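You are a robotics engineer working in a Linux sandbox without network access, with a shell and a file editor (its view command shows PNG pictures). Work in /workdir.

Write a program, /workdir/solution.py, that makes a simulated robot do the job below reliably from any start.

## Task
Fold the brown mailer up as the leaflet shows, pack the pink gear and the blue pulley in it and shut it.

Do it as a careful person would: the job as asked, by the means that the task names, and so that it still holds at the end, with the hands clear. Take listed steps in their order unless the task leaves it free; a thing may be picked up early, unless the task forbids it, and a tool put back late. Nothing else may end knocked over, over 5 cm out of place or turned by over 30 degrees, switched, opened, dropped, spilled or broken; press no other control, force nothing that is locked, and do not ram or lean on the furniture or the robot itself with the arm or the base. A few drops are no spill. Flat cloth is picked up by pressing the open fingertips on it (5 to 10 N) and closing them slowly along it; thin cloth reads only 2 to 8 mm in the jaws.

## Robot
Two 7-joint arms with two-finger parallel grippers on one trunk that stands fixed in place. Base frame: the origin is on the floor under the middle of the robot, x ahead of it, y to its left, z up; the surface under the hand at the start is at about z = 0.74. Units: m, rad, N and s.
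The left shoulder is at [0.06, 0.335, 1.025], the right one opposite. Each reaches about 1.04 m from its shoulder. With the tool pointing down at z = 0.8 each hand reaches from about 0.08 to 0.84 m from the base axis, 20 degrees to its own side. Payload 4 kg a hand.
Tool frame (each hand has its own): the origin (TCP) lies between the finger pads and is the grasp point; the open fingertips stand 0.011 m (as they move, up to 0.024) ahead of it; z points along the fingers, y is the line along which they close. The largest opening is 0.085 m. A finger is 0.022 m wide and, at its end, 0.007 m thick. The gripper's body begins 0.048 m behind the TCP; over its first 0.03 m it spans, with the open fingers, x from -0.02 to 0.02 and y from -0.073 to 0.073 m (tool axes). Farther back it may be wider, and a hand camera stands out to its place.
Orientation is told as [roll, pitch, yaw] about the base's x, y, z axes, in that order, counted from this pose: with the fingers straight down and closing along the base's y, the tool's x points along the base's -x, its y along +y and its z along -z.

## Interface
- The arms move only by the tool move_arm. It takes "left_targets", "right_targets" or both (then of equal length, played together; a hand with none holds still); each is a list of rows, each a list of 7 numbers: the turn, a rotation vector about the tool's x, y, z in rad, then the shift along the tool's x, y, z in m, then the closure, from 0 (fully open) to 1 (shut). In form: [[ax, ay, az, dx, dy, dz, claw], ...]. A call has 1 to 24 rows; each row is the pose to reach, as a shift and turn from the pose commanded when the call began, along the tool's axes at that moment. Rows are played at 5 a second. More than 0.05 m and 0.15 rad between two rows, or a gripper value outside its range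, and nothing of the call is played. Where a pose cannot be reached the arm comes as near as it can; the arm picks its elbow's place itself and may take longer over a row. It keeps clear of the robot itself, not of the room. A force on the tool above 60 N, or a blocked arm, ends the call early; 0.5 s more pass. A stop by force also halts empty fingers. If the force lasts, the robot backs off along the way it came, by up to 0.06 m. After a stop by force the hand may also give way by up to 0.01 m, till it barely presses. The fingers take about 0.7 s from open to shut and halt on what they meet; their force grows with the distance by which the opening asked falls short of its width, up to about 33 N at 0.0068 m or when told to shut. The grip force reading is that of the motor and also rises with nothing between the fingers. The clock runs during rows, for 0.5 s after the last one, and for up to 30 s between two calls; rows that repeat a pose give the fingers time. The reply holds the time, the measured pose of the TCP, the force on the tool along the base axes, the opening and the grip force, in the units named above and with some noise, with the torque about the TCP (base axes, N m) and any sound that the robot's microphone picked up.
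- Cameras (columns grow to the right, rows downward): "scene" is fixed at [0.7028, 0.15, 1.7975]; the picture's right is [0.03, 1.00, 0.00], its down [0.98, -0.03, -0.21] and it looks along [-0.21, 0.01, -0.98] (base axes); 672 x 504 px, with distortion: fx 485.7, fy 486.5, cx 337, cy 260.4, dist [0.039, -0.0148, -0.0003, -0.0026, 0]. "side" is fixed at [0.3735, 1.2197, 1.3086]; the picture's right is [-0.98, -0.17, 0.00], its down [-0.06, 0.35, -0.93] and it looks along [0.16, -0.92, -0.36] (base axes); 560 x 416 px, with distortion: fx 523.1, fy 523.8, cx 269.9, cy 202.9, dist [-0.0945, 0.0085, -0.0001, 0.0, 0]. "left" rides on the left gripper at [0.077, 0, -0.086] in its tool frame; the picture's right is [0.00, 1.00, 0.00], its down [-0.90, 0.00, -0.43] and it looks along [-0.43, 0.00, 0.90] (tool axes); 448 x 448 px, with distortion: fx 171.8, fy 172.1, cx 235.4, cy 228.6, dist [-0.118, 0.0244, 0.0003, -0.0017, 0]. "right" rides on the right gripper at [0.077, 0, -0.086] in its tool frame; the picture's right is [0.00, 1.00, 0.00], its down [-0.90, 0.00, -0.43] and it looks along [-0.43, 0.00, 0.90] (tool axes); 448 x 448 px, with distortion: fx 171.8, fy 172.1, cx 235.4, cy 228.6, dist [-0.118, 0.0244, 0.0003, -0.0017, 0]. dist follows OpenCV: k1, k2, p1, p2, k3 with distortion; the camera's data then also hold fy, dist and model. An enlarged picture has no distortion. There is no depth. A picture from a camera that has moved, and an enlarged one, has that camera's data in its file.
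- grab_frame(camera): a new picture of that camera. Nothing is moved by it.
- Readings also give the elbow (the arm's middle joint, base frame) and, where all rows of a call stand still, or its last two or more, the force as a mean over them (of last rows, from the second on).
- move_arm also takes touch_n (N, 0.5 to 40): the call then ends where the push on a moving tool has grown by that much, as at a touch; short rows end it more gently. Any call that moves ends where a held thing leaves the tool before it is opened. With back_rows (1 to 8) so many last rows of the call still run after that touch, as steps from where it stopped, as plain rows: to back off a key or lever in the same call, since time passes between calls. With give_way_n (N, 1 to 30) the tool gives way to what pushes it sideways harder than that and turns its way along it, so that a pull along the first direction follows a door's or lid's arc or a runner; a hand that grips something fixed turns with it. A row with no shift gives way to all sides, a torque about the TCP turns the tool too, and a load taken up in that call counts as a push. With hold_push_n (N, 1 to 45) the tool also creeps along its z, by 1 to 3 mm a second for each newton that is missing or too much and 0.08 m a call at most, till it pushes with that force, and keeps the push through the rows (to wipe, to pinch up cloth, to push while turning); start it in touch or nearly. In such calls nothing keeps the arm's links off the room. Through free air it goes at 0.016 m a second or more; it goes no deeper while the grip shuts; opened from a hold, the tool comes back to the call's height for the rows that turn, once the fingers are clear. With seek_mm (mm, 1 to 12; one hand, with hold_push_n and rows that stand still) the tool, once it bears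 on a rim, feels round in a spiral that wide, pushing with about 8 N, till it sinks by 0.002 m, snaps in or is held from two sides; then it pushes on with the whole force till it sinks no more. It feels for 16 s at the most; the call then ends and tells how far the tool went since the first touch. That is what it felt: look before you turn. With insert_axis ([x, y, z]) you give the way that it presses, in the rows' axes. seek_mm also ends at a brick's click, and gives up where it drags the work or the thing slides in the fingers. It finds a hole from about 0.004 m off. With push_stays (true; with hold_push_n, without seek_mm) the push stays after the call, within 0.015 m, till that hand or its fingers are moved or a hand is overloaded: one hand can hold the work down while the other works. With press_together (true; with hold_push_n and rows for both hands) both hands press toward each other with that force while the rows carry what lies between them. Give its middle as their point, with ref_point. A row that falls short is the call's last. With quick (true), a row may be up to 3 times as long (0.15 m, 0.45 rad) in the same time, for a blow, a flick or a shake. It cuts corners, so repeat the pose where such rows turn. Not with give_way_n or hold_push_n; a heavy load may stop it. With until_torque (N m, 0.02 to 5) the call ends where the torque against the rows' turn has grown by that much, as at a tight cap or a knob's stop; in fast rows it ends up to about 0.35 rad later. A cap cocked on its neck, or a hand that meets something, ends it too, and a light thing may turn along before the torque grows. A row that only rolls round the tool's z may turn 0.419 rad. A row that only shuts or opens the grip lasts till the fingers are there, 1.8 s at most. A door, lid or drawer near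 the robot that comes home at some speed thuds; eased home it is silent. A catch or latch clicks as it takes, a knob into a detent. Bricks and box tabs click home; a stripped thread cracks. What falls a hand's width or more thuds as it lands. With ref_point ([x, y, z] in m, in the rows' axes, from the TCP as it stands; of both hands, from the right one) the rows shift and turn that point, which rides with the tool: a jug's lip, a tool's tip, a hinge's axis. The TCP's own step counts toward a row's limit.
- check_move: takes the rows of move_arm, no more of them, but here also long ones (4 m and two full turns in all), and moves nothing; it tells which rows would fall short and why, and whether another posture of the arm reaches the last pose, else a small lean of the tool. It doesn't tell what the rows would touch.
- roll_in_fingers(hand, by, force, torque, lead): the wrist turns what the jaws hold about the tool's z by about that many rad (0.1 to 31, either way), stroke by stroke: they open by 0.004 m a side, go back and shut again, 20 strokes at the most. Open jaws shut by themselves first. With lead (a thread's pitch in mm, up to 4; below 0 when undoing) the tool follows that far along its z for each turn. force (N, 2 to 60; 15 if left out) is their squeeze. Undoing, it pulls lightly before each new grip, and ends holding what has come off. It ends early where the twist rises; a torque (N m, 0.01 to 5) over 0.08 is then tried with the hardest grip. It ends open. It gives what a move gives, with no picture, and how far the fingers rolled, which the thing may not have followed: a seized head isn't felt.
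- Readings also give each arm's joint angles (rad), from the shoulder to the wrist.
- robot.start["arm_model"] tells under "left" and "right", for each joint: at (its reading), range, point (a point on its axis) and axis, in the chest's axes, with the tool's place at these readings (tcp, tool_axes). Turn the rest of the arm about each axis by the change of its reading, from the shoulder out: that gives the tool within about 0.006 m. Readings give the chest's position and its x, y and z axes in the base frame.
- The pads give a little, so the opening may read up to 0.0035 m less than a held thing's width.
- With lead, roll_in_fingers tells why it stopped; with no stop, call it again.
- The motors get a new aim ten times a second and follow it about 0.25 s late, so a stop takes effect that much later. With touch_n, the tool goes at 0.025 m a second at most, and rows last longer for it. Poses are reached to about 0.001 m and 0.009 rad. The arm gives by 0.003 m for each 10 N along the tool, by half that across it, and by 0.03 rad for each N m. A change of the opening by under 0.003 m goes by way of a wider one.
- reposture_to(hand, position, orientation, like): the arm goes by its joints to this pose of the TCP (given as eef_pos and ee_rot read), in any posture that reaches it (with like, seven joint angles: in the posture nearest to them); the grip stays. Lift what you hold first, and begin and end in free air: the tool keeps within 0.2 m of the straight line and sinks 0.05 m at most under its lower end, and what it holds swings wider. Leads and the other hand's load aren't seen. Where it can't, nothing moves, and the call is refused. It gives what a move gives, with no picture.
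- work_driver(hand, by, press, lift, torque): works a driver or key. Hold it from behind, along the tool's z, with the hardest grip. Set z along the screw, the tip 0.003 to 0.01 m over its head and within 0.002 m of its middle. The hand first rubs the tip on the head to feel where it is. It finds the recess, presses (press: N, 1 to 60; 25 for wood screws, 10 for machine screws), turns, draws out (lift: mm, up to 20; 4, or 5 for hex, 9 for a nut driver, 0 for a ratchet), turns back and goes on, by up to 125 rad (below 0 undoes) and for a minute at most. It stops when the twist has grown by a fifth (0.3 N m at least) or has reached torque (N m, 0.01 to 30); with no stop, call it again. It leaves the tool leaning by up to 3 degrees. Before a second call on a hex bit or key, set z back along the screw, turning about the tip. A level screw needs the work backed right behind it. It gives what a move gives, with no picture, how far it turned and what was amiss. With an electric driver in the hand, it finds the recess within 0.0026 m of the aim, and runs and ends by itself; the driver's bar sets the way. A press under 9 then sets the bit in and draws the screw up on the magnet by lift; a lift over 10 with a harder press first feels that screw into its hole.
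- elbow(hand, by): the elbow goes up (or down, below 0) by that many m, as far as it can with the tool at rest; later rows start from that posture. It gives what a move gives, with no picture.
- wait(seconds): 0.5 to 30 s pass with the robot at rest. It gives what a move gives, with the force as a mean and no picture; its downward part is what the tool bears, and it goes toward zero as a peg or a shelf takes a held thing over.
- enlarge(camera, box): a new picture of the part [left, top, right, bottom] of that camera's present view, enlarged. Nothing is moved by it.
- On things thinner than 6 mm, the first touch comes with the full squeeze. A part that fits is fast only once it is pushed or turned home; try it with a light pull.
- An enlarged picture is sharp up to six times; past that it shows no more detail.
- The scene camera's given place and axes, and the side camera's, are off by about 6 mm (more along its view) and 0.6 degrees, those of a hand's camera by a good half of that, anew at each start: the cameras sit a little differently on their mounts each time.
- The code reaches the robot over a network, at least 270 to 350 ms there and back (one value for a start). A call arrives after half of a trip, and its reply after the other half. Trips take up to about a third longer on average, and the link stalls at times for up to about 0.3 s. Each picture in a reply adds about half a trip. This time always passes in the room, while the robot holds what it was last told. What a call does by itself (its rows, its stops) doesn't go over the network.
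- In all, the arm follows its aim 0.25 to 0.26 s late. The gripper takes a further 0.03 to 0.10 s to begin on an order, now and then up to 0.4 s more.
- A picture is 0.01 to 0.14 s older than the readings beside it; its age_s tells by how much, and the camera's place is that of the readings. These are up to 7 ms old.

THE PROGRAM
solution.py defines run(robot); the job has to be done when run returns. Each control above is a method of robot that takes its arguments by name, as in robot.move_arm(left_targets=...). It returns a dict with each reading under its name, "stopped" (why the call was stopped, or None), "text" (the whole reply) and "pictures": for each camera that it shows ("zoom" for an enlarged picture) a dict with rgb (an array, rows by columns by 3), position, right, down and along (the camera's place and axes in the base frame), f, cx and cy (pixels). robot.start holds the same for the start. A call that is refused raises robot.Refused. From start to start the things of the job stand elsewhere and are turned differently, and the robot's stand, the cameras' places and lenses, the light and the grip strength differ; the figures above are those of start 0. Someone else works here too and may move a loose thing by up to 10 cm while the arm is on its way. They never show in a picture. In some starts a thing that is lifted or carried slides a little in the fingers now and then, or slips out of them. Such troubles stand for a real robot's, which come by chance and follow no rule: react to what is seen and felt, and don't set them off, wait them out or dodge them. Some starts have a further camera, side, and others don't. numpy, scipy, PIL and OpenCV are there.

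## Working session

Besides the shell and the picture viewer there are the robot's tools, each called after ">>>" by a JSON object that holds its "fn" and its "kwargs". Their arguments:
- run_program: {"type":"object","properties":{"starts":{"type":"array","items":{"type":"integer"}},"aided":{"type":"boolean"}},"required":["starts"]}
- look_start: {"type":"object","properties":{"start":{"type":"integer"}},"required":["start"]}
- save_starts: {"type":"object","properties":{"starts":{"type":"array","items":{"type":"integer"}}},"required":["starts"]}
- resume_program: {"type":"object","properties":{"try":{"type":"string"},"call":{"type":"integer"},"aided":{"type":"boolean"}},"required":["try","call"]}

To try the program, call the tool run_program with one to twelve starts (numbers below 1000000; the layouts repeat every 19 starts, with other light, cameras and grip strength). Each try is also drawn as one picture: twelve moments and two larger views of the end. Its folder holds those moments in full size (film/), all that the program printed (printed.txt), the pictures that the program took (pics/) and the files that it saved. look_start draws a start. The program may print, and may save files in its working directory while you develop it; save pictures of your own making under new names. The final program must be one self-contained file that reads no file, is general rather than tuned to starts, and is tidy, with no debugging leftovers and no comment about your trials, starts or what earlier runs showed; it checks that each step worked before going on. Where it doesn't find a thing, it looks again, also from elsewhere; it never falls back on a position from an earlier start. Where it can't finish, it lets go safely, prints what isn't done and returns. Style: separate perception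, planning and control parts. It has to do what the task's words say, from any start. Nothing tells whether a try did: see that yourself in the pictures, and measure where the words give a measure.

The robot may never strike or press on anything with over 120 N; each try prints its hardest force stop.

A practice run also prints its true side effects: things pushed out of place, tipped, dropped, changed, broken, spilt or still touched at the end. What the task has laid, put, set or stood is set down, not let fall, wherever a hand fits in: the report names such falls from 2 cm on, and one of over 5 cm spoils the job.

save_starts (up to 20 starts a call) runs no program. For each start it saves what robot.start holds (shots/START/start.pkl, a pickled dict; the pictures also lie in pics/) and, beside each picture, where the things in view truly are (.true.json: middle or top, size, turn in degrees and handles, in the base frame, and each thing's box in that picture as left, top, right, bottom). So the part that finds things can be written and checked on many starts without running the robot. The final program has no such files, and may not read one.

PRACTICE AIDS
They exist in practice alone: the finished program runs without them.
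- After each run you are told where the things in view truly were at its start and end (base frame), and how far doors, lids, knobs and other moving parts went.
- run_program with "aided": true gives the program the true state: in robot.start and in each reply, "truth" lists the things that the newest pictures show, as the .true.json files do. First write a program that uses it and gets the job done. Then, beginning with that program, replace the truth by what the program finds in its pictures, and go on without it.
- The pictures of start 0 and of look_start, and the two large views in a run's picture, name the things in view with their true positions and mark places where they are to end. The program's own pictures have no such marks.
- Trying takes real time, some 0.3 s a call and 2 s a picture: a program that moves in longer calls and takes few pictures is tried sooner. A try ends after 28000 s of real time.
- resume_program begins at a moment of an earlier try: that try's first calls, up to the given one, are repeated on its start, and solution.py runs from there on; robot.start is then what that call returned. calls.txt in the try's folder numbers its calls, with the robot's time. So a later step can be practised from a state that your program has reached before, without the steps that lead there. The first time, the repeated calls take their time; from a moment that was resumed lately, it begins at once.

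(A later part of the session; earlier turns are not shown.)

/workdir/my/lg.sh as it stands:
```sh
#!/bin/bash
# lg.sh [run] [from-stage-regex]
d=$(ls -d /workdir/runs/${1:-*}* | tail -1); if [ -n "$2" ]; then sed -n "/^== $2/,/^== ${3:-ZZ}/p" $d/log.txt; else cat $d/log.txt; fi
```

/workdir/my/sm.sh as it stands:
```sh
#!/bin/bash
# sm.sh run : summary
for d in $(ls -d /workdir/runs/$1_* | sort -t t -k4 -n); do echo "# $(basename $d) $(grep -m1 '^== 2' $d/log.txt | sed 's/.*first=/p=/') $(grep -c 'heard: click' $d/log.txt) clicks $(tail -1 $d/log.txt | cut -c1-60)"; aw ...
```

>>> {"fn": "run_program", "kwargs": {"starts": [5,6,9,10,12,13,14,15], "aided": true}}

```text
start 5: the program ran to its end; ended at 262 s after 150 calls; force stops 0; side effects: none; picture: runs/066_start5/film.png
truly, at the start (base frame, m): brown mailer middle [0.45, -0.091, 0.741], turned 39.0 degrees; pink gear middle [0.381, 0.245, 0.748], turned -135.0 degrees; brown mailer inside top [0.447, -0.088, 0.743], turned 39.0 degrees; blue pulley middle [0.553, -0.294, 0.748], turned -2.0 degrees; refill coil middle [0.48, -0.455, 0.761], turned -90.0 degrees; brown mailer left front ear middle [0.416, -0.221, 0.741], turned to -0.0 degrees (shut 90.0, open 0.0); brown mailer right lid wing middle [0.426, 0.098, 0.741], turned to 0.0 degrees (shut 90.0, open 0.0); brown mailer front wall middle [0.501, -0.155, 0.741], turned to 0.0 degrees (shut 90.0, open 0.0); humidity meter middle [0.33, -0.44, 0.748], turned -90.0 degrees; brown mailer right back ear middle [0.483, 0.039, 0.741], turned to 0.0 degrees (shut 90.0, open 0.0); brown mailer tuck flap middle [0.3, 0.095, 0.741], turned to -0.0 degrees (shut 90.0, open 0.0); brown mailer lid middle [0.348, 0.036, 0.741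], turned to -0.0 degrees (shut 90.0, open 0.0); desiccant pod middle [0.32, -0.53, 0.768], turned -90.0 degrees; heat sink middle [0.43, 0.335, 0.746], turned -93.0 degrees; brown mailer left outer wall middle [0.357, -0.166, 0.741], turned to -0.0 degrees (shut 90.0, open 0.0); heat sink middle [0.37, 0.335, 0.746], turned -85.0 degrees
truly, at the end (base frame, m): brown mailer middle [0.36, -0.093, 0.778], turned -110.0 degrees; pink gear middle [0.603, 0.222, 0.748], turned -136.0 degrees; brown mailer inside top [0.364, -0.094, 0.776], turned -110.0 degrees; blue pulley middle [0.6, -0.285, 0.748], turned -5.0 degrees; brown mailer right front ear middle [0.302, -0.186, 0.838], turned to -10.0 degrees (shut 90.0, open 0.0); heat sink middle [0.43, 0.335, 0.746], turned -93.0 degrees; heat sink middle [0.37, 0.335, 0.746], turned -85.0 degrees; brown mailer right inner wall middle [0.296, -0.268, 0.778], turned to 0.2 degrees (shut 90.0, open 0.0); brown mailer right wall top middle [0.307, -0.237, 0.778], turned to 0.2 degrees (shut 90.0, open 0.0); heat sink middle [0.43, 0.395, 0.746], turned -76.0 degrees; heat sink middle [0.37, 0.395, 0.746], turned -98.0 degrees; refill coil middle [0.48, -0.455, 0.761], turned -90.0 degrees; brown mailer right outer wall middle [0.319, -0.205, 0.778], turned to -0.1 degrees (shut 90.0, open 0.0); cooling fan middle [0.295, 0.365, 0.75], turned -100.0 degrees; humidity meter middle [0.33, -0.44, 0.748], turned -90.0 degrees; wireless module middle [0.495, 0.395, 0.746], turned -83.0 degrees
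truly, parts that move: brown mailer left front ear turns from 90 (shut) to 0 (open) degrees: -0 at the start, -30.6 to 0.4 on the way, -10 at the end; brown mailer right lid wing turns from 90 (shut) to 0 (open) degrees: 0 at the start, -0.1 to 1.1 on the way, 1.1 at the end; brown mailer front wall turns from 90 (shut) to 0 (open) degrees: 0 at the start, 0 to 149.3 on the way, 85.8 at the end; brown mailer right back ear turns from 90 (shut) to 0 (open) degrees: 0 at the start, 0 to 2.1 on the way, 1.2 at the end; brown mailer tuck flap turns from 90 (shut) to 0 (open) degrees: -0 at the start, -0 to 0.1 on the way, 0.1 at the end; brown mailer lid turns from 90 (shut) to 0 (open) degrees: -0 at the start, -0.4 to 0.5 on the way, 0.5 at the end; brown mailer left outer wall turns from 90 (shut) to 0 (open) degrees: -0 at the start, -0 to 8.4 on the way, 0.2 at the end; brown mailer left inner wall turns from 90 (shut) to 0 (open) degrees: -0 at the start, -0 to 2.3 on the way, 1 at the end
Setback while trying to stand the front and back walls up: the left hand fell short of its pose.
Setback while trying to stand the front and back walls up: the mailer does not look as expected.
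Setback while trying to stand the front and back walls up: the mailer does not look as expected.
FAILED stand the front and back walls up

start 6: the program ran to its end; ended at 622 s after 341 calls; force stops 0; side effects: none; picture: runs/066_start6/film.png
truly, at the start (base frame, m): brown mailer middle [0.519, 0.026, 0.741], turned -161.0 degrees; pink gear middle [0.439, 0.256, 0.748], turned -23.0 degrees; brown mailer inside top [0.52, 0.022, 0.743], turned -161.0 degrees; blue pulley middle [0.599, -0.291, 0.748], turned 149.0 degrees; brown mailer front wall middle [0.492, 0.103, 0.741], turned to 0.0 degrees (shut 90.0, open 0.0); brown mailer left front ear middle [0.595, 0.137, 0.741], turned to -0.0 degrees (shut 90.0, open 0.0); brown mailer right lid wing middle [0.477, -0.16, 0.741], turned to 0.0 degrees (shut 90.0, open 0.0); brown mailer tuck flap middle [0.595, -0.201, 0.741], turned to -0.0 degrees (shut 90.0, open 0.0); brown mailer lid middle [0.571, -0.128, 0.741], turned to -0.0 degrees (shut 90.0, open 0.0); brown mailer right front ear middle [0.391, 0.068, 0.741], turned to -0.0 degrees (shut 90.0, open 0.0); heat sink middle [0.48, 0.385, 0.746], turned -93.0 degrees; brown mailer right back ear middle [0.443, -0.085, 0.741], turned to 0.0 degrees (shut 90.0, open 0.0); brown mailer left outer wall middle [0.631, 0.064, 0.741], turned to -0.0 degrees (shut 90.0, open 0.0); refill coil middle [0.53, -0.405, 0.761], turned -90.0 degrees; heat sink middle [0.42, 0.385, 0.746], turned -85.0 degrees; brown mailer left wall top middle [0.663, 0.075, 0.741], turned to -0.0 degrees (shut 90.0, open 0.0)
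truly, at the end (base frame, m): brown mailer middle [0.465, 0.06, 0.741], turned -94.0 degrees; pink gear middle [0.487, 0.101, 0.751], turned -21.0 degrees; brown mailer inside top [0.469, 0.06, 0.743], turned -94.0 degrees; blue pulley middle [0.475, 0.029, 0.751], turned -123.0 degrees; heat sink middle [0.42, 0.385, 0.746], turned -85.0 degrees; humidity meter middle [0.38, -0.39, 0.748], turned -90.0 degrees; cooling fan middle [0.345, 0.415, 0.75], turned -100.0 degrees; heat sink middle [0.48, 0.385, 0.746], turned -93.0 degrees; heat sink middle [0.42, 0.445, 0.746], turned -98.0 degrees; desiccant pod middle [0.37, -0.48, 0.768], turned -90.0 degrees; brown mailer left wall top middle [0.471, 0.145, 0.803], turned to 86.0 degrees (shut 90.0, open 0.0); refill coil middle [0.53, -0.405, 0.761], turned -90.0 degrees; heat sink middle [0.48, 0.445, 0.746], turned -76.0 degrees; brown mailer left front ear middle [0.439, 0.147, 0.773], turned to 89.4 degrees (shut 90.0, open 0.0); brown mailer left outer wall middle [0.471, 0.149, 0.772], turned to 89.5 degrees (shut 90.0, open 0.0); brown mailer left lid wing middle [0.472, 0.137, 0.778], turned to 89.7 degrees (shut 90.0, open 0.0)
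truly, parts that move: brown mailer front wall turns from 90 (shut) to 0 (open) degrees: 0 at the start, 0 to 149.1 on the way, 82.9 at the end; brown mailer left front ear turns from 90 (shut) to 0 (open) degrees: -0 at the start, -29.1 to 139.2 on the way, 89.4 at the end; brown mailer right lid wing turns from 90 (shut) to 0 (open) degrees: 0 at the start, 0 to 172 on the way, 103.2 at the end; brown mailer tuck flap turns from 90 (shut) to 0 (open) degrees: -0 at the start, -0 to 108.2 on the way, 88 at the end; brown mailer lid turns from 90 (shut) to 0 (open) degrees: -0 at the start, -0.1 to 91.4 on the way, 91.4 at the end; brown mailer right front ear turns from 90 (shut) to 0 (open) degrees: -0 at the start, -29.1 to 139.2 on the way, 89.4 at the end; brown mailer right back ear turns from 90 (shut) to 0 (open) degrees: 0 at the start, 0 to 141.9 on the way, 89.5 at the end; brown mailer left outer wall turns from 90 (shut) to 0 (open) degrees: -0 at the start, -0 to 90.1 on the way, 89.5 at the end
finished

start 9: the program ran to its end; ended at 672 s after 353 calls; force stops 0; side effects: none; picture: runs/066_start9/film.png
truly, at the start (base frame, m): brown mailer middle [0.477, 0.092, 0.741], turned -165.0 degrees; pink gear middle [0.355, 0.247, 0.748], turned 118.0 degrees; brown mailer inside top [0.478, 0.088, 0.743], turned -165.0 degrees; blue pulley middle [0.609, -0.22, 0.748], turned 105.0 degrees; heat sink middle [0.48, 0.335, 0.746], turned -93.0 degrees; wireless module middle [0.545, 0.395, 0.746], turned -83.0 degrees; heat sink middle [0.48, 0.395, 0.746], turned -76.0 degrees; brown mailer tuck flap middle [0.54, -0.139, 0.741], turned to -0.0 degrees (shut 90.0, open 0.0); brown mailer left front ear middle [0.559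, 0.198, 0.741], turned to -0.0 degrees (shut 90.0, open 0.0); heat sink middle [0.42, 0.335, 0.746], turned -85.0 degrees; brown mailer lid middle [0.519, -0.065, 0.741], turned to -0.0 degrees (shut 90.0, open 0.0); heat sink middle [0.42, 0.395, 0.746], turned -98.0 degrees; brown mailer right lid wing middle [0.424, -0.091, 0.741], turned to 0.0 degrees (shut 90.0, open 0.0); brown mailer front wall middle [0.455, 0.171, 0.741], turned to 0.0 degrees (shut 90.0, open 0.0); brown mailer left lid wing middle [0.615, -0.039, 0.741], turned to 0.0 degrees (shut 90.0, open 0.0); brown mailer left outer wall middle [0.592, 0.123, 0.741], turned to -0.0 degrees (shut 90.0, open 0.0)
truly, at the end (base frame, m): brown mailer middle [0.464, -0.056, 0.741], turned -89.0 degrees; pink gear middle [0.484, -0.014, 0.751], turned 93.0 degrees; brown mailer inside top [0.468, -0.056, 0.743], turned -89.0 degrees; blue pulley middle [0.474, -0.086, 0.751], turned 141.0 degrees; heat sink middle [0.42, 0.335, 0.746], turned -85.0 degrees; cooling fan middle [0.345, 0.365, 0.75], turned -100.0 degrees; heat sink middle [0.48, 0.335, 0.746], turned -93.0 degrees; humidity meter middle [0.38, -0.44, 0.748], turned -90.0 degrees; heat sink middle [0.42, 0.395, 0.746], turned -98.0 degrees; heat sink middle [0.48, 0.395, 0.746], turned -76.0 degrees; refill coil middle [0.53, -0.455, 0.761], turned -90.0 degrees; brown mailer right wall top middle [0.466, -0.142, 0.803], turned to 86.3 degrees (shut 90.0, open 0.0); desiccant pod middle [0.37, -0.53, 0.768], turned -90.0 degrees; wireless module middle [0.545, 0.395, 0.746], turned -83.0 degrees; brown mailer right front ear middle [0.433, -0.142, 0.773], turned to 89.4 degrees (shut 90.0, open 0.0); brown mailer right outer wall middle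 [0.466, -0.145, 0.772], turned to 89.5 degrees (shut 90.0, open 0.0)
truly, parts that move: brown mailer tuck flap turns from 90 (shut) to 0 (open) degrees: -0 at the start, -0 to 108.5 on the way, 88 at the end; brown mailer left front ear turns from 90 (shut) to 0 (open) degrees: -0 at the start, -35 to 141.1 on the way, 89.4 at the end; brown mailer lid turns from 90 (shut) to 0 (open) degrees: -0 at the start, -0.1 to 91.4 on the way, 91.4 at the end; brown mailer right lid wing turns from 90 (shut) to 0 (open) degrees: 0 at the start, -0.8 to 153 on the way, 89 at the end; brown mailer front wall turns from 90 (shut) to 0 (open) degrees: 0 at the start, 0 to 150.4 on the way, 82.9 at the end; brown mailer left lid wing turns from 90 (shut) to 0 (open) degrees: 0 at the start, 0 to 172 on the way, 101.1 at the end; brown mailer left outer wall turns from 90 (shut) to 0 (open) degrees: -0 at the start, -0 to 90.4 on the way, 89.6 at the end; brown mailer back wall turns from 90 (shut) to 0 (open) degrees: -0 at the start, -0.1 to 129.3 on the way, 91.3 at the end
finished

start 10: the program ran to its end; ended at 172 s after 111 calls; force stops 0; side effects: none; picture: runs/066_start10/film.png
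truly, at the start (base frame, m): brown mailer middle [0.697, 0.01, 0.741], turned 126.0 degrees; pink gear middle [0.671, 0.27, 0.748], turned -151.0 degrees; brown mailer inside top [0.694, 0.008, 0.743], turned 126.0 degrees; blue pulley middle [0.664, -0.3, 0.748], turned -176.0 degrees; brown mailer tuck flap middle [0.503, -0.13, 0.741], turned to -0.0 degrees (shut 90.0, open 0.0); brown mailer left lid wing middle [0.623, -0.165, 0.741], turned to 0.0 degrees (shut 90.0, open 0.0); brown mailer lid middle [0.565, -0.085, 0.741], turned to -0.0 degrees (shut 90.0, open 0.0); humidity meter middle [0.63, -0.39, 0.748], turned -90.0 degrees; brown mailer right lid wing middle [0.507, -0.005, 0.741], turned to 0.0 degrees (shut 90.0, open 0.0); brown mailer left back ear middle [0.695, -0.124, 0.741], turned to 0.0 degrees (shut 90.0, open 0.0); desiccant pod middle [0.62, -0.48, 0.768], turned -90.0 degrees; brown mailer back wall middle [0.63, -0.038, 0.741], turned to -0.0 degrees (shut 90.0, open 0.0); brown mailer right back ear middle [0.569, 0.05, 0.741], turned to 0.0 degrees (shut 90.0, open 0.0); fan bracket middle [0.605, 0.605, 0.745], turned -87.0 degrees; refill coil middle [0.78, -0.405, 0.761], turned -90.0 degrees; brown mailer left outer wall middle [0.767, -0.086, 0.741], turned to -0.0 degrees (shut 90.0, open 0.0)
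truly, at the end (base frame, m): brown mailer middle [0.672, 0.052, 0.742], turned 167.0 degrees; pink gear middle [0.787, 0.275, 0.748], turned -159.0 degrees; brown mailer inside top [0.671, 0.048, 0.743], turned 167.0 degrees; blue pulley middle [0.664, -0.3, 0.748], turned -176.0 degrees; brown mailer right front ear middle [0.581, 0.138, 0.768], turned to -0.0 degrees (shut 90.0, open 0.0); brown mailer right outer wall middle [0.556, 0.078, 0.742], turned to 0.0 degrees (shut 90.0, open 0.0); brown mailer right back ear middle [0.549, -0.003, 0.742], turned to 0.2 degrees (shut 90.0, open 0.0); brown mailer right wall top middle [0.523, 0.085, 0.742], turned to 0.0 degrees (shut 90.0, open 0.0); brown mailer front wall middle [0.686, 0.115, 0.769], turned to 63.7 degrees (shut 90.0, open 0.0); brown mailer right inner wall middle [0.49, 0.093, 0.742], turned to -0.0 degrees (shut 90.0, open 0.0); brown mailer back wall middle [0.653, -0.028, 0.742], turned to 0.0 degrees (shut 90.0, open 0.0); brown mailer right lid wing middle [0.539, -0.085, 0.742], turned to 0.1 degrees (shut 90.0, open 0.0); brown mailer lid middle [0.636, -0.107, 0.742], turned to 0.1 degrees (shut 90.0, open 0.0); brown mailer left front ear middle [0.791, 0.091, 0.768], turned to 0.1 degrees (shut 90.0, open 0.0); brown mailer left back ear middle [0.759, -0.051, 0.742], turned to 0.7 degrees (shut 90.0, open 0.0); brown mailer left outer wall middle [0.788, 0.025, 0.742], turned to 0.0 degrees (shut 90.0, open 0.0)
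truly, parts that move: brown mailer tuck flap turns from 90 (shut) to 0 (open) degrees: -0 at the start, -0 to -0 on the way, 0 at the end; brown mailer left lid wing turns from 90 (shut) to 0 (open) degrees: 0 at the start, -0.2 to 0.2 on the way, -0.1 at the end; brown mailer lid turns from 90 (shut) to 0 (open) degrees: -0 at the start, -0 to 0.2 on the way, 0.1 at the end; brown mailer right lid wing turns from 90 (shut) to 0 (open) degrees: 0 at the start, 0 to 0.1 on the way, 0.1 at the end; brown mailer left back ear turns from 90 (shut) to 0 (open) degrees: 0 at the start, 0 to 0.8 on the way, 0.7 at the end; brown mailer back wall turns from 90 (shut) to 0 (open) degrees: -0 at the start, -0 to -0 on the way, 0 at the end; brown mailer right back ear turns from 90 (shut) to 0 (open) degrees: 0 at the start, 0 to 0.2 on the way, 0.2 at the end; brown mailer left outer wall turns from 90 (shut) to 0 (open) degrees: -0 at the start, -0 to 0.1 on the way, 0 at the end
Setback while trying to stand the front and back walls up: the left hand fell short of its pose.
Setback while letting go: the left hand fell short of its pose.
Setback while letting go: the left hand fell short of its pose.
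Setback while letting go: the left hand fell short of its pose.
Setback while trying to stand the front and back walls up: the right hand fell short of its pose.
Setback while letting go: the right hand fell short of its pose.
Setback while letting go: the right hand fell short of its pose.
Setback while letting go: the right hand fell short of its pose.
Setback while trying to stand the front and back walls up: the right hand fell short of its pose.
Setback while letting go: the right hand fell short of its pose.
Setback while letting go: the right hand fell short of its pose.
Setback while letting go: the right hand fell short of its pose.
FAILED stand the front and back walls up

start 12: the program ran to its end; ended at 682 s after 391 calls; force stops 0; side effects: none; picture: runs/066_start12/film.png
truly, at the start (base frame, m): brown mailer middle [0.428, -0.155, 0.741], turned -84.0 degrees; pink gear middle [0.59, 0.189, 0.748], turned 163.0 degrees; brown mailer inside top [0.432, -0.155, 0.743], turned -84.0 degrees; blue pulley middle [0.571, -0.362, 0.748], turned 98.0 degrees; brown mailer right inner wall middle [0.446, -0.34, 0.741], turned to -0.0 degrees (shut 90.0, open 0.0); brown mailer right wall top middle [0.443, -0.307, 0.741], turned to -0.0 degrees (shut 90.0, open 0.0); refill coil middle [0.53, -0.505, 0.761], turned -90.0 degrees; brown mailer right outer wall middle [0.439, -0.273, 0.741], turned to -0.0 degrees (shut 90.0, open 0.0); brown mailer right back ear middle [0.518, -0.254, 0.741], turned to 0.0 degrees (shut 90.0, open 0.0); humidity meter middle [0.38, -0.49, 0.748], turned -90.0 degrees; brown mailer right lid wing middle [0.599, -0.238, 0.741], turned to 0.0 degrees (shut 90.0, open 0.0); brown mailer right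 front ear middle [0.358, -0.27, 0.741], turned to -0.0 degrees (shut 90.0, open 0.0); desiccant pod middle [0.37, -0.58, 0.768], turned -90.0 degrees; brown mailer left inner wall middle [0.41, 0.03, 0.741], turned to -0.0 degrees (shut 90.0, open 0.0); brown mailer back wall middle [0.51, -0.147, 0.741], turned to -0.0 degrees (shut 90.0, open 0.0); brown mailer left wall top middle [0.413, -0.003, 0.741], turned to -0.0 degrees (shut 90.0, open 0.0)
truly, at the end (base frame, m): brown mailer middle [0.465, -0.062, 0.741], turned -88.0 degrees; pink gear middle [0.483, -0.021, 0.751], turned 162.0 degrees; brown mailer inside top [0.469, -0.062, 0.743], turned -88.0 degrees; blue pulley middle [0.479, -0.091, 0.751], turned 120.0 degrees; heat sink middle [0.42, 0.285, 0.746], turned -85.0 degrees; cooling fan middle [0.345, 0.315, 0.75], turned -100.0 degrees; heat sink middle [0.42, 0.345, 0.746], turned -98.0 degrees; heat sink middle [0.48, 0.285, 0.746], turned -93.0 degrees; heat sink middle [0.48, 0.345, 0.746], turned -76.0 degrees; humidity meter middle [0.38, -0.49, 0.748], turned -90.0 degrees; wireless module middle [0.545, 0.345, 0.746], turned -83.0 degrees; refill coil middle [0.53, -0.505, 0.761], turned -90.0 degrees; brown mailer right wall top middle [0.468, -0.147, 0.803], turned to 89.0 degrees (shut 90.0, open 0.0); desiccant pod middle [0.37, -0.58, 0.768], turned -90.0 degrees; brown mailer right front ear middle [0.435, -0.148, 0.773], turned to 89.4 degrees (shut 90.0, open 0.0); brown mailer right outer wall middle [0.468, -0.15, 0.772], turned to 89.5 degrees (shut 90.0, open 0.0)
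truly, parts that move: brown mailer right inner wall turns from 90 (shut) to 0 (open) degrees: -0 at the start, -0.3 to 109.2 on the way, 90.3 at the end; brown mailer right wall top turns from 90 (shut) to 0 (open) degrees: -0 at the start, -0 to 97.5 on the way, 89 at the end; brown mailer right outer wall turns from 90 (shut) to 0 (open) degrees: -0 at the start, -0 to 90.4 on the way, 89.5 at the end; brown mailer right back ear turns from 90 (shut) to 0 (open) degrees: 0 at the start, -0.7 to 143.5 on the way, 89.5 at the end; brown mailer right lid wing turns from 90 (shut) to 0 (open) degrees: 0 at the start, -0.7 to 156.9 on the way, 90 at the end; brown mailer right front ear turns from 90 (shut) to 0 (open) degrees: -0 at the start, -35.1 to 140.5 on the way, 89.4 at the end; brown mailer left inner wall turns from 90 (shut) to 0 (open) degrees: -0 at the start, -0.4 to 109.4 on the way, 92.9 at the end; brown mailer back wall turns from 90 (shut) to 0 (open) degrees: -0 at the start, -0.2 to 129.6 on the way, 91.3 at the end
finished

start 13: the program ran to its end; ended at 621 s after 342 calls; force stops 0; side effects: none; picture: runs/066_start13/film.png
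truly, at the start (base frame, m): brown mailer middle [0.437, -0.031, 0.741], turned -76.0 degrees; pink gear middle [0.351, 0.246, 0.748], turned 98.0 degrees; brown mailer inside top [0.441, -0.03, 0.743], turned -76.0 degrees; blue pulley middle [0.681, -0.244, 0.748], turned -113.0 degrees; brown mailer right inner wall middle [0.482, -0.212, 0.741], turned to -0.0 degrees (shut 90.0, open 0.0); brown mailer right wall top middle [0.474, -0.18, 0.741], turned to -0.0 degrees (shut 90.0, open 0.0); brown mailer right outer wall middle [0.466, -0.147, 0.741], turned to -0.0 degrees (shut 90.0, open 0.0); brown mailer left back ear middle [0.489, 0.092, 0.741], turned to 0.0 degrees (shut 90.0, open 0.0); brown mailer left lid wing middle [0.57, 0.104, 0.741], turned to 0.0 degrees (shut 90.0, open 0.0); brown mailer right front ear middle [0.385, -0.155, 0.741], turned to -0.0 degrees (shut 90.0, open 0.0); brown mailer left inner wall middle [0.392, 0.149, 0.741], turned to -0.0 degrees (shut 90.0, open 0.0); brown mailer left wall top middle [0.4, 0.117, 0.741], turned to -0.0 degrees (shut 90.0, open 0.0); brown mailer left outer wall middle [0.408, 0.084, 0.741], turned to -0.0 degrees (shut 90.0, open 0.0); brown mailer right back ear middle [0.541, -0.116, 0.741], turned to 0.0 degrees (shut 90.0, open 0.0); refill coil middle [0.53, -0.455, 0.761], turned -90.0 degrees; humidity meter middle [0.38, -0.44, 0.748], turned -90.0 degrees
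truly, at the end (base frame, m): brown mailer middle [0.472, -0.06, 0.741], turned -88.0 degrees; pink gear middle [0.485, -0.019, 0.751], turned 108.0 degrees; brown mailer inside top [0.476, -0.06, 0.743], turned -88.0 degrees; blue pulley middle [0.483, -0.09, 0.751], turned -114.0 degrees; heat sink middle [0.42, 0.335, 0.746], turned -85.0 degrees; cooling fan middle [0.345, 0.365, 0.75], turned -100.0 degrees; humidity meter middle [0.38, -0.44, 0.748], turned -90.0 degrees; heat sink middle [0.48, 0.335, 0.746], turned -93.0 degrees; heat sink middle [0.42, 0.395, 0.746], turned -98.0 degrees; heat sink middle [0.48, 0.395, 0.746], turned -76.0 degrees; refill coil middle [0.53, -0.455, 0.761], turned -90.0 degrees; brown mailer right wall top middle [0.475, -0.145, 0.803], turned to 85.1 degrees (shut 90.0, open 0.0); desiccant pod middle [0.37, -0.53, 0.768], turned -90.0 degrees; wireless module middle [0.545, 0.395, 0.746], turned -83.0 degrees; brown mailer right front ear middle [0.443, -0.147, 0.773], turned to 89.4 degrees (shut 90.0, open 0.0); brown mailer right outer wall middle [0.475, -0.149, 0.772], turned to 89.6 degrees (shut 90.0, open 0.0)
truly, parts that move: brown mailer right inner wall turns from 90 (shut) to 0 (open) degrees: -0 at the start, -0.4 to 109.1 on the way, 94.1 at the end; brown mailer right wall top turns from 90 (shut) to 0 (open) degrees: -0 at the start, -0 to 97.1 on the way, 85.1 at the end; brown mailer right outer wall turns from 90 (shut) to 0 (open) degrees: -0 at the start, -0.1 to 90.2 on the way, 89.6 at the end; brown mailer left back ear turns from 90 (shut) to 0 (open) degrees: 0 at the start, 0 to 146.2 on the way, 89.5 at the end; brown mailer left lid wing turns from 90 (shut) to 0 (open) degrees: 0 at the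 start, -0.4 to 172 on the way, 102.4 at the end; brown mailer right front ear turns from 90 (shut) to 0 (open) degrees: -0 at the start, -32.8 to 137.2 on the way, 89.4 at the end; brown mailer left inner wall turns from 90 (shut) to 0 (open) degrees: -0 at the start, -0.3 to 109.1 on the way, 95.6 at the end; brown mailer left wall top turns from 90 (shut) to 0 (open) degrees: -0 at the start, -0 to 97.9 on the way, 83.7 at the end
finished

start 14: the program ran to its end; ended at 572 s after 317 calls; force stops 0; side effects: none; picture: runs/066_start14/film.png
truly, at the start (base frame, m): brown mailer middle [0.477, 0.011, 0.741], turned -78.0 degrees; pink gear middle [0.544, 0.239, 0.748], turned 53.0 degrees; brown mailer inside top [0.481, 0.012, 0.743], turned -78.0 degrees; blue pulley middle [0.465, -0.327, 0.748], turned 107.0 degrees; brown mailer right inner wall middle [0.516, -0.171, 0.741], turned to -0.0 degrees (shut 90.0, open 0.0); brown mailer left inner wall middle [0.439, 0.193, 0.741], turned to -0.0 degrees (shut 90.0, open 0.0); brown mailer left wall top middle [0.445, 0.16, 0.741], turned to -0.0 degrees (shut 90.0, open 0.0); brown mailer right wall top middle [0.509, -0.139, 0.741], turned to -0.0 degrees (shut 90.0, open 0.0); brown mailer left back ear middle [0.534, 0.133, 0.741], turned to 0.0 degrees (shut 90.0, open 0.0); brown mailer left outer wall middle [0.452, 0.127, 0.741], turned to -0.0 degrees (shut 90.0, open 0.0); refill coil middle [0.58, -0.455, 0.761], turned -90.0 degrees; heat sink middle [0.47, 0.335, 0.746], turned -85.0 degrees; heat sink middle [0.53, 0.335, 0.746], turned -93.0 degrees; brown mailer right outer wall middle [0.502, -0.105, 0.741], turned to -0.0 degrees (shut 90.0, open 0.0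); humidity meter middle [0.43, -0.44, 0.748], turned -90.0 degrees; brown mailer left lid wing middle [0.616, 0.142, 0.741], turned to 0.0 degrees (shut 90.0, open 0.0)
truly, at the end (base frame, m): brown mailer middle [0.475, -0.035, 0.742], turned -89.0 degrees; pink gear middle [0.708, 0.214, 0.748], turned 53.0 degrees; brown mailer inside top [0.479, -0.035, 0.743], turned -89.0 degrees; blue pulley middle [0.465, -0.327, 0.748], turned 107.0 degrees; cooling fan middle [0.395, 0.365, 0.75], turned -100.0 degrees; heat sink middle [0.47, 0.335, 0.746], turned -85.0 degrees; humidity meter middle [0.43, -0.44, 0.748], turned -90.0 degrees; heat sink middle [0.47, 0.395, 0.746], turned -98.0 degrees; heat sink middle [0.53, 0.335, 0.746], turned -93.0 degrees; desiccant pod middle [0.42, -0.53, 0.768], turned -90.0 degrees; heat sink middle [0.53, 0.395, 0.746], turned -76.0 degrees; brown mailer right inner wall middle [0.478, -0.221, 0.743], turned to 1.0 degrees (shut 90.0, open 0.0); brown mailer left wall top middle [0.473, 0.095, 0.79], turned to 32.9 degrees (shut 90.0, open 0.0); brown mailer right lid wing middle [0.565, -0.133, 0.846], turned to 0.3 degrees (shut 90.0, open 0.0); brown mailer right front ear middle [0.411, -0.143, 0.768], turned to -12.2 degrees (shut 90.0, open 0.0); brown mailer right wall top middle [0.477, -0.188, 0.742], turned to 0.9 degrees (shut 90.0, open 0.0)
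truly, parts that move: brown mailer right inner wall turns from 90 (shut) to 0 (open) degrees: -0 at the start, -0 to 1.2 on the way, 1 at the end; brown mailer left inner wall turns from 90 (shut) to 0 (open) degrees: -0 at the start, -11.1 to 123.5 on the way, 73.3 at the end; brown mailer left wall top turns from 90 (shut) to 0 (open) degrees: -0 at the start, -3.5 to 71.8 on the way, 32.9 at the end; brown mailer right wall top turns from 90 (shut) to 0 (open) degrees: -0 at the start, -0 to 4.3 on the way, 0.9 at the end; brown mailer left back ear turns from 90 (shut) to 0 (open) degrees: 0 at the start, 0 to 147.6 on the way, 84.2 at the end; brown mailer left outer wall turns from 90 (shut) to 0 (open) degrees: -0 at the start, -0 to 90.4 on the way, 52.4 at the end; brown mailer right outer wall turns from 90 (shut) to 0 (open) degrees: -0 at the start, -0 to 2.8 on the way, 0.5 at the end; brown mailer left lid wing turns from 90 (shut) to 0 (open) degrees: 0 at the start, -1.4 to 1.4 on the way, -1.3 at the end
Setback while trying to fold the first side: the side wall has not caught.
Setback while trying to fold the first side: the side wall has not caught.
Setback while trying to fold the first side: the side wall has not caught.
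FAILED fold the first side

start 15: the program ran to its end; ended at 719 s after 373 calls; force stops 0; side effects: none; picture: runs/066_start15/film.png
truly, at the start (base frame, m): brown mailer middle [0.423, -0.152, 0.741], turned -55.0 degrees; pink gear middle [0.521, 0.181, 0.748], turned 149.0 degrees; brown mailer inside top [0.426, -0.15, 0.743], turned -55.0 degrees; blue pulley middle [0.336, -0.344, 0.748], turned 29.0 degrees; brown mailer right inner wall middle [0.529, -0.305, 0.741], turned to -0.0 degrees (shut 90.0, open 0.0); brown mailer right wall top middle [0.51, -0.278, 0.741], turned to -0.0 degrees (shut 90.0, open 0.0); brown mailer left inner wall middle [0.317, 0.001, 0.741], turned to -0.0 degrees (shut 90.0, open 0.0); brown mailer left wall top middle [0.335, -0.027, 0.741], turned to -0.0 degrees (shut 90.0, open 0.0); brown mailer left back ear middle [0.427, -0.018, 0.741], turned to 0.0 degrees (shut 90.0, open 0.0); brown mailer left outer wall middle [0.355, -0.054, 0.741], turned to -0.0 degrees (shut 90.0, open 0.0); brown mailer right outer wall middle [0.49, -0.25, 0.741], turned to -0.0 degrees (shut 90.0, open 0.0); refill coil middle [0.48, -0.505, 0.761], turned -90.0 degrees; brown mailer right front ear middle [0.418, -0.286, 0.741], turned to -0.0 degrees (shut 90.0, open 0.0); brown mailer left lid wing middle [0.499, 0.022, 0.741], turned to 0.0 degrees (shut 90.0, open 0.0); brown mailer right back ear middle [0.55, -0.194, 0.741], turned to 0.0 degrees (shut 90.0, open 0.0); brown mailer left front ear middle [0.295, -0.11, 0.741], turned to -0.0 degrees (shut 90.0, open 0.0)
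truly, at the end (base frame, m): brown mailer middle [0.473, -0.064, 0.741], turned -85.0 degrees; pink gear middle [0.484, -0.023, 0.751], turned 162.0 degrees; brown mailer inside top [0.477, -0.064, 0.743], turned -85.0 degrees; blue pulley middle [0.482, -0.095, 0.751], turned 31.0 degrees; heat sink middle [0.43, 0.285, 0.746], turned -93.0 degrees; heat sink middle [0.37, 0.285, 0.746], turned -85.0 degrees; heat sink middle [0.43, 0.345, 0.746], turned -76.0 degrees; heat sink middle [0.37, 0.345, 0.746], turned -98.0 degrees; cooling fan middle [0.295, 0.315, 0.75], turned -100.0 degrees; wireless module middle [0.495, 0.345, 0.746], turned -83.0 degrees; refill coil middle [0.48, -0.505, 0.761], turned -90.0 degrees; humidity meter middle [0.33, -0.49, 0.748], turned -90.0 degrees; brown mailer right wall top middle [0.48, -0.149, 0.803], turned to 86.5 degrees (shut 90.0, open 0.0); desiccant pod middle [0.32, -0.58, 0.768], turned -90.0 degrees; brown mailer right front ear middle [0.45, -0.151, 0.771], turned to 89.4 degrees (shut 90.0, open 0.0); brown mailer right outer wall middle [0.48, -0.152, 0.772], turned to 89.5 degrees (shut 90.0, open 0.0)
truly, parts that move: brown mailer right inner wall turns from 90 (shut) to 0 (open) degrees: -0 at the start, -0 to 109.4 on the way, 92.9 at the end; brown mailer right wall top turns from 90 (shut) to 0 (open) degrees: -0 at the start, -0 to 98 on the way, 86.5 at the end; brown mailer left inner wall turns from 90 (shut) to 0 (open) degrees: -0 at the start, -1 to 108.6 on the way, 94.1 at the end; brown mailer left wall top turns from 90 (shut) to 0 (open) degrees: -0 at the start, -0.4 to 97.9 on the way, 85.2 at the end; brown mailer left back ear turns from 90 (shut) to 0 (open) degrees: 0 at the start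, 0 to 146.1 on the way, 89.5 at the end; brown mailer left outer wall turns from 90 (shut) to 0 (open) degrees: -0 at the start, -0 to 90.4 on the way, 89.6 at the end; brown mailer right outer wall turns from 90 (shut) to 0 (open) degrees: -0 at the start, -0 to 90.3 on the way, 89.5 at the end; brown mailer right front ear turns from 90 (shut) to 0 (open) degrees: -0 at the start, -32.1 to 139.4 on the way, 89.4 at the end
finished
```

```bash
cd /workdir/my && ./sm.sh 066; head -5 ../runs/066_start5/log.txt
```

```text
# 066_start10 p=-1 pose [676 55 740 167] mat[748 20 740] 0 clicks == FAILED stand the front and back walls up
   3 @89   note: left hand out of reach, approached as far as the arm can: row 4 (row 4: joint 4 at its end (1 is at the shoulder); short by 0.025 m and 0.0 rad)
   3 @90 !! SETBACK the left hand fell short of its pose
   3 @90   note: left hand out of reach, approached as far as the arm can: row 1 (row 1: joint 4 at its end (1 is at the shoulder); short by 0.008 m and 0.0 rad)
   3 @95   note: left hand out of reach, approached as far as the arm can: row 1 (row 1: joint 4 at its end (1 is at the shoulder); short by 0.008 m and 0.0 rad)
   3 @96   note: left hand out of reach, approached as far as the arm can: row 1 (row 1: joint 4 at its end (1 is at the shoulder); short by 0.009 m and 0.0 rad)
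   3 @98   note: right hand out of reach, approached as far as the arm can: row 19 (row 19: joint 4, 6 at its end (1 is at the shoulder); short by 0.022 m and 0.122 rad)
   3 @99 !! SETBACK the right hand fell short of its pose
# 066_start12 p=1 pose [449 -122 740 -25] mat[496 -84 740] 2 clicks == end call 391 t=682
# 066_start13 p=1 pose [447 -80 740 -27] mat[500 -40 740] 2 clicks == end call 342 t=620
# 066_start14 p=1 pose [511 -75 740 -26] mat[556 -40 740] 0 clicks == FAILED fold the first side
   4 @187   note: stopped in row 13 (left hand): the held thing left the tool; the commanded pose is now the measured one
   4 @200 !! SETBACK the side wall has not caught
   4 @254 !! SETBACK the side wall has not caught
   4 @301   note: stopped in row 4 (left hand): the held thing left the tool; the commanded pose is now the measured one
   4 @310 !! SETBACK the side wall has not caught
# 066_start15 p=1 pose [407 -134 740 -26] mat[456 -92 740] 2 clicks == end call 373 t=718
# 066_start5 p=1 pose [431 -69 740 11] mat[448 -32 740] 0 clicks == FAILED stand the front and back walls up
   3 @97   note: left hand out of reach, approached as far as the arm can: row 12 (row 12: joint 6 at its end (1 is at the shoulder); short by 0.009 m and 0.105 rad)
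   3 @123 !! SETBACK the left hand fell short of its pose
   3 @134 !! SETBACK the mailer does not look as expected
   3 @144 !! SETBACK the mailer does not look as expected
# 066_start6 p=-1 pose [456 52 740 -161] mat[496 16 740] 2 clicks == end call 341 t=622
# 066_start9 p=-1 pose [462 0 740 -164] mat[496 -40 740] 2 clicks == end call 353 t=672
== 0 find the blank call 0 t=0 first=1 pose None mat[550 0 740]
1 reposture left [-0.91 0.31 -1.14 1.85 0.30 1.19 2.64] [0 0.3 -0.2]
2 reposture right [-0.91 0.30 -1.14 1.85 0.29 1.18 2.64] [-0.4 0 -0.2]
3 survey:143 l[400 329 989]w60.5 r[400 -330 990]w60.5 gear[158 305 8] pull[-48 -223 8]
6 FIT survey:147>calibrate:153 ag1.00 err[2.1 2.0 0.4]  |
```

```bash
cd /workdir/my && ./lg.sh 066_start5 3 | head -24 | cut -c1-170; echo; ./lg.sh 066_start10 3 | head -12 | cut -c1-170; echo; ./lg.sh 066_start14 4 | sed -n '20,62p' | cut -c1-170
```

```text
== 3 stand the front and back walls up call 96 t=144 first=1 pose [431 -68 740 11] mat[448 -32 740]
97 stand_fro:328>stand_by:82 r[-124 -474 250]w60.0
  note: left hand out of reach, approached as far as the arm can: row 12 (row 12: joint 6 at its end (1 is at the shoulder); short by 0.009 m and 0.105 rad)
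98 stand_fro:329>hover:119 l[-41 -91 97]w36.5
101 FIT stand_fro:329>hover:120 ag0.99 err[-0.2 0.8 0.2] front=63 |
102 stand_fro:331>pinch:48 l[-41 -87 82]w36.5
103 stand_fro:331>pinch:49 l[-41 -63 27]w36.5
104 stand_fro:331>pinch:52 l[-41 -63 27]F[-1 0 2]w2.8 m[-6 3 5] fw=66
106 raise_bac:350>stand_fro:333 l[-45 -22 25]F[1 1 35]w3.9j56=0.3,-0.79 m[-6 7 4] tilt6 bw=6 fw=148 lfe=-24 rfe=-24
108 raise_bac:350>stand_fro:336 l[-42 -51 30]F[0 -1 2]w2.5 m[-5 3 4] bw=-0 fw=91 lfe=-14 rfe=-14
109 raise_bac:352 l[-91 96 30]F[-3 -4 14]w3.1 m[-42 52 -96] fw=86
110 raise_bac:354 lF[4 -2 16] r[198 -24 150] m[-3 -4 5]
113 FIT raise_bac:355 ag0.99 err[-0.7 -0.5 0.3] front=86 rfront ear=-14 |
115 raise_bac:363 l[-55 -58 46]F[3 -1 7]w2.5j56=0.2,-0.07 r[154 132 122]w40.4 m[-10 -2 -1] tilt14 fw=80 lbe=4 liw=2 low=8 lwt=3
116 raise_bac:364>pinch:48 lF[2 0 7] r[115 113 72]w40.4 m[-10 -2 -1] tilt14 lfe=-12
117 raise_bac:364>pinch:49 lF[2 0 7] r[58 86 55]w40.4 m[-11 -2 -1] tilt14
118 raise_bac:364>pinch:52 lF[1 0 9] r[58 85 55]F[-2 -2 0]w3.4 m[-12 -2 -1] tilt15 bw=-4 fw=84 rbe=2
119 raise_bac:365 l[-47 -55 29]F[-10 -3 23]w2.5 r[64 67 34]F[1 4 5]w2.7 m[-8 -1 0] bw=64 fw=86 lfe=-10 low=1
120 raise_bac:367 lF[-11 -2 21] r[64 54 38]F[4 -1 10]w3.1 m[-8 -1 0] bw=84 lbe=-0 rbe=0
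121 raise_bac:369>release:60 l[-45 -54 20]w31.9 rF[2 1 9] m[-8 -2 0]
122 raise_bac:369>release:62 l[-48 -57 80]w31.9 rF[2 0 11] m[-8 -2 0]
123 raise_bac:370 l[-203 -50 131] rF[3 0 11] m[-8 -2 0]
!! SETBACK the left hand fell short of its pose
124 withdraw:614>let_go:76 l[-238 -54 183] rF[3 0 11] m[-8 -2 0]

== 3 stand the front and back walls up call 89 t=124 first=-1 pose [671 52 740 167] mat[748 20 740]
  note: left hand out of reach, approached as far as the arm can: row 4 (row 4: joint 4 at its end (1 is at the shoulder); short by 0.025 m and 0.0 rad)
90 stand_fro:328>stand_by:82 l[-25 -139 214]
!! SETBACK the left hand fell short of its pose
  note: left hand out of reach, approached as far as the arm can: row 1 (row 1: joint 4 at its end (1 is at the shoulder); short by 0.008 m and 0.0 rad)
91 withdraw:614>let_go:76 l[-24 -146 224]w59.7
92 withdraw:614>let_go:76 r[-31 30 149]
94 withdraw:616>stand_by:82 r[183 424 250]w59.9
95 reposture right [-0.92 0.32 -1.21 1.83 0.32 1.22 2.58] [-0.3 0.2 0.3]
  note: left hand out of reach, approached as far as the arm can: row 1 (row 1: joint 4 at its end (1 is at the shoulder); short by 0.008 m and 0.0 rad)
96 withdraw:614>let_go:76 l[-23 -148 229]w59.7
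  note: left hand out of reach, approached as far as the arm can: row 1 (row 1: joint 4 at its end (1 is at the shoulder); short by 0.009 m and 0.0 rad)

152 fold_side:410>raise_sid:443 l[-167 2 33]F[-18 -2 6]w3.3 r[76 57 36]F[15 1 5]w3.4 m[13 0 2] lfe=55 liw=8 low=13 lwt=10 rbe=4
153 fold_side:410>raise_sid:445 l[-90 5 90]F[-7 1 22]w3.3 rF[14 0 5] m[13 0 2] lbe=87 lfe=83 liw=3 low=76 lwt=12
155 fold_side:410>raise_sid:449 l[-140 2 65]F[-8 2 7]w3.3 rF[12 1 4] m[11 -1 2] lbe=84 lfe=64 low=43 lwt=8
156 raise_sid:450>release:60 l[-136 0 61]w30.1 rF[0 -1 4] lwt=6 rbe=0
157 raise_sid:450>release:62 l[-183 1 126]w30.1 rF[0 0 5] fw=69
160 FIT fold_side:410>raise_sid:451 ag0.68 err[-1.4 -0.8 0.2] front=77 rfront ear=-20 louter=42 |
160 FIT fold_side:410>raise_sid:451 ag0.75 err[-1.1 3.0 1.9] front=73 rfront ear=-12 back=85 louter=43 |
161 fold_side:412>bend_top:456 l[-180 -11 48] rF[0 0 4] m[-1 3 1] lfe=61 low=39
162 fold_side:412>bend_top:457 l[-94 -14 97] rF[-1 -1 5] m[-1 3 2] lbe=89 lfe=87 liw=6 low=84 lwt=9
163 fold_side:412>bend_top:458 l[-43 -11 72]F[-2 -1 4] rF[1 -1 5] m[0 2 2] lfe=91 liw=45 low=90 lwt=48
165 fold_side:412>bend_top:461 l[-192 -14 86] rF[1 0 5] m[-1 3 2] liw=23 low=47 lwt=26
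166 fold_side:412>bend_top:463 l[-198 -13 81]w71.9 rF[1 0 4] m[-1 3 2] lfe=68
169 FIT fold_side:412>bend_top:464 ag0.95 err[-2.0 -1.2 -0.3] front=69 back=86 louter=37 ltop=49 linner=13 |
170 fold_side:414>straighte:472 l[-60 -92 30]j56=0.9,-0.05 rF[0 0 4]
171 fold_side:414>straighte:473 l[-54 -60 48]F[-1 -2 1] rF[0 1 5] m[-2 2 -1] tilt3 bw=89 fw=89 lbe=84 lfe=83 low=40
173 fold_side:414>straighte:475 l[-60 -93 34]j56=0.9,-0.05 rF[1 1 4] bw=86 fw=84 lfe=77
174 fold_side:414>straighte:476 l[-197 -13 81]w72.6 rF[0 0 5]
177 FIT fold_side:414>straighte:478 ag0.91 err[-1.1 -0.9 -0.5] front=84 ltop=43 linner=9 |
178 fold_side:414>straighte:472 l[-58 -81 43]j56=0.9,0.00 rF[0 0 6]
179 fold_side:414>straighte:473 l[-54 -60 48]F[-2 -3 2]j56=0.9,0.12 m[-2 2 -1] tilt2 bw=88 fw=89 lfe=84
181 fold_side:414>straighte:475 l[-57 -82 41]j56=1.0,-0.01 rF[0 1 4] bw=86 fw=84 lfe=77
182 fold_side:414>straighte:476 l[-197 -14 81]w72.8 rF[1 0 5]
185 FIT fold_side:414>straighte:478 ag0.93 err[-0.8 -1.3 -0.5] front=86 rfront ear=-14 louter=39 ltop=40 |
186 fold_side:415>roll_in:482 l[-154 -8 53]w72.8 rF[0 1 5] low=45
187 fold_side:415>roll_in:483 l[-87 -9 61]w72.8 lbe=88 lfe=87 liw=28 low=81 lwt=33
  note: stopped in row 13 (left hand): the held thing left the tool; the commanded pose is now the measured one
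189 fold_side:415>roll_in:484 l[-70 -8 41]w45.3 fw=79 lfe=89 liw=58 low=88 lwt=61
190 fold_side:415>roll_in:485 l[-74 -5 14]F[-2 -1 3]w33.8 liw=83 lwt=72
191 fold_side:415>roll_in:487 l[-86 -6 13]w9.4 liw=111 lwt=69
192 fold_side:415>roll_in:490 l[-85 -4 10]F[-1 -2 6]w9.4
193 fold_side:415>roll_in:491 l[-84 -4 15]w19.7 liw=109 lwt=62
194 fold_side:415>roll_in:492 l[-82 -12 85] lbe=84 lfe=78 liw=64 low=50 lwt=40
195 fold_side:415>roll_in:493 l[-81 -9 68]F[0 0 15] lfe=86 liw=76 lwt=42
196 fold_side:415>roll_in:493 l[-81 -9 68]F[-1 -1 10]
197 fold_side:415>roll_in:494 l[-203 -24 149] liw=62 lwt=39
200 FIT roll_in:495>side_stag:418 ag0.99 err[-0.9 -0.8 -0.4] rfront ear=-15 louter=47 ltop=39 linner=58 |
!! SETBACK the side wall has not caught
201 withdraw:614>let_go:76 l[-230 -25 201]
202 withdraw:616>stand_by:82 l[-352 -78 252]w60.3
203 reposture left [-0.88 0.32 -1.19 1.83 0.31 1.22 2.56] [-0.2 0.1 0]
204 let_go:74>release:60 r[66 53 36]w32.1 m[-2 -3 -1] bw=71
205 let_go:74>release:62 r[120 55 61]w32.1 m[-2 -3 -1]
206 withdraw:616>stand_by:82 r[308 -73 251]w60.1 m[-4 0 1]
```

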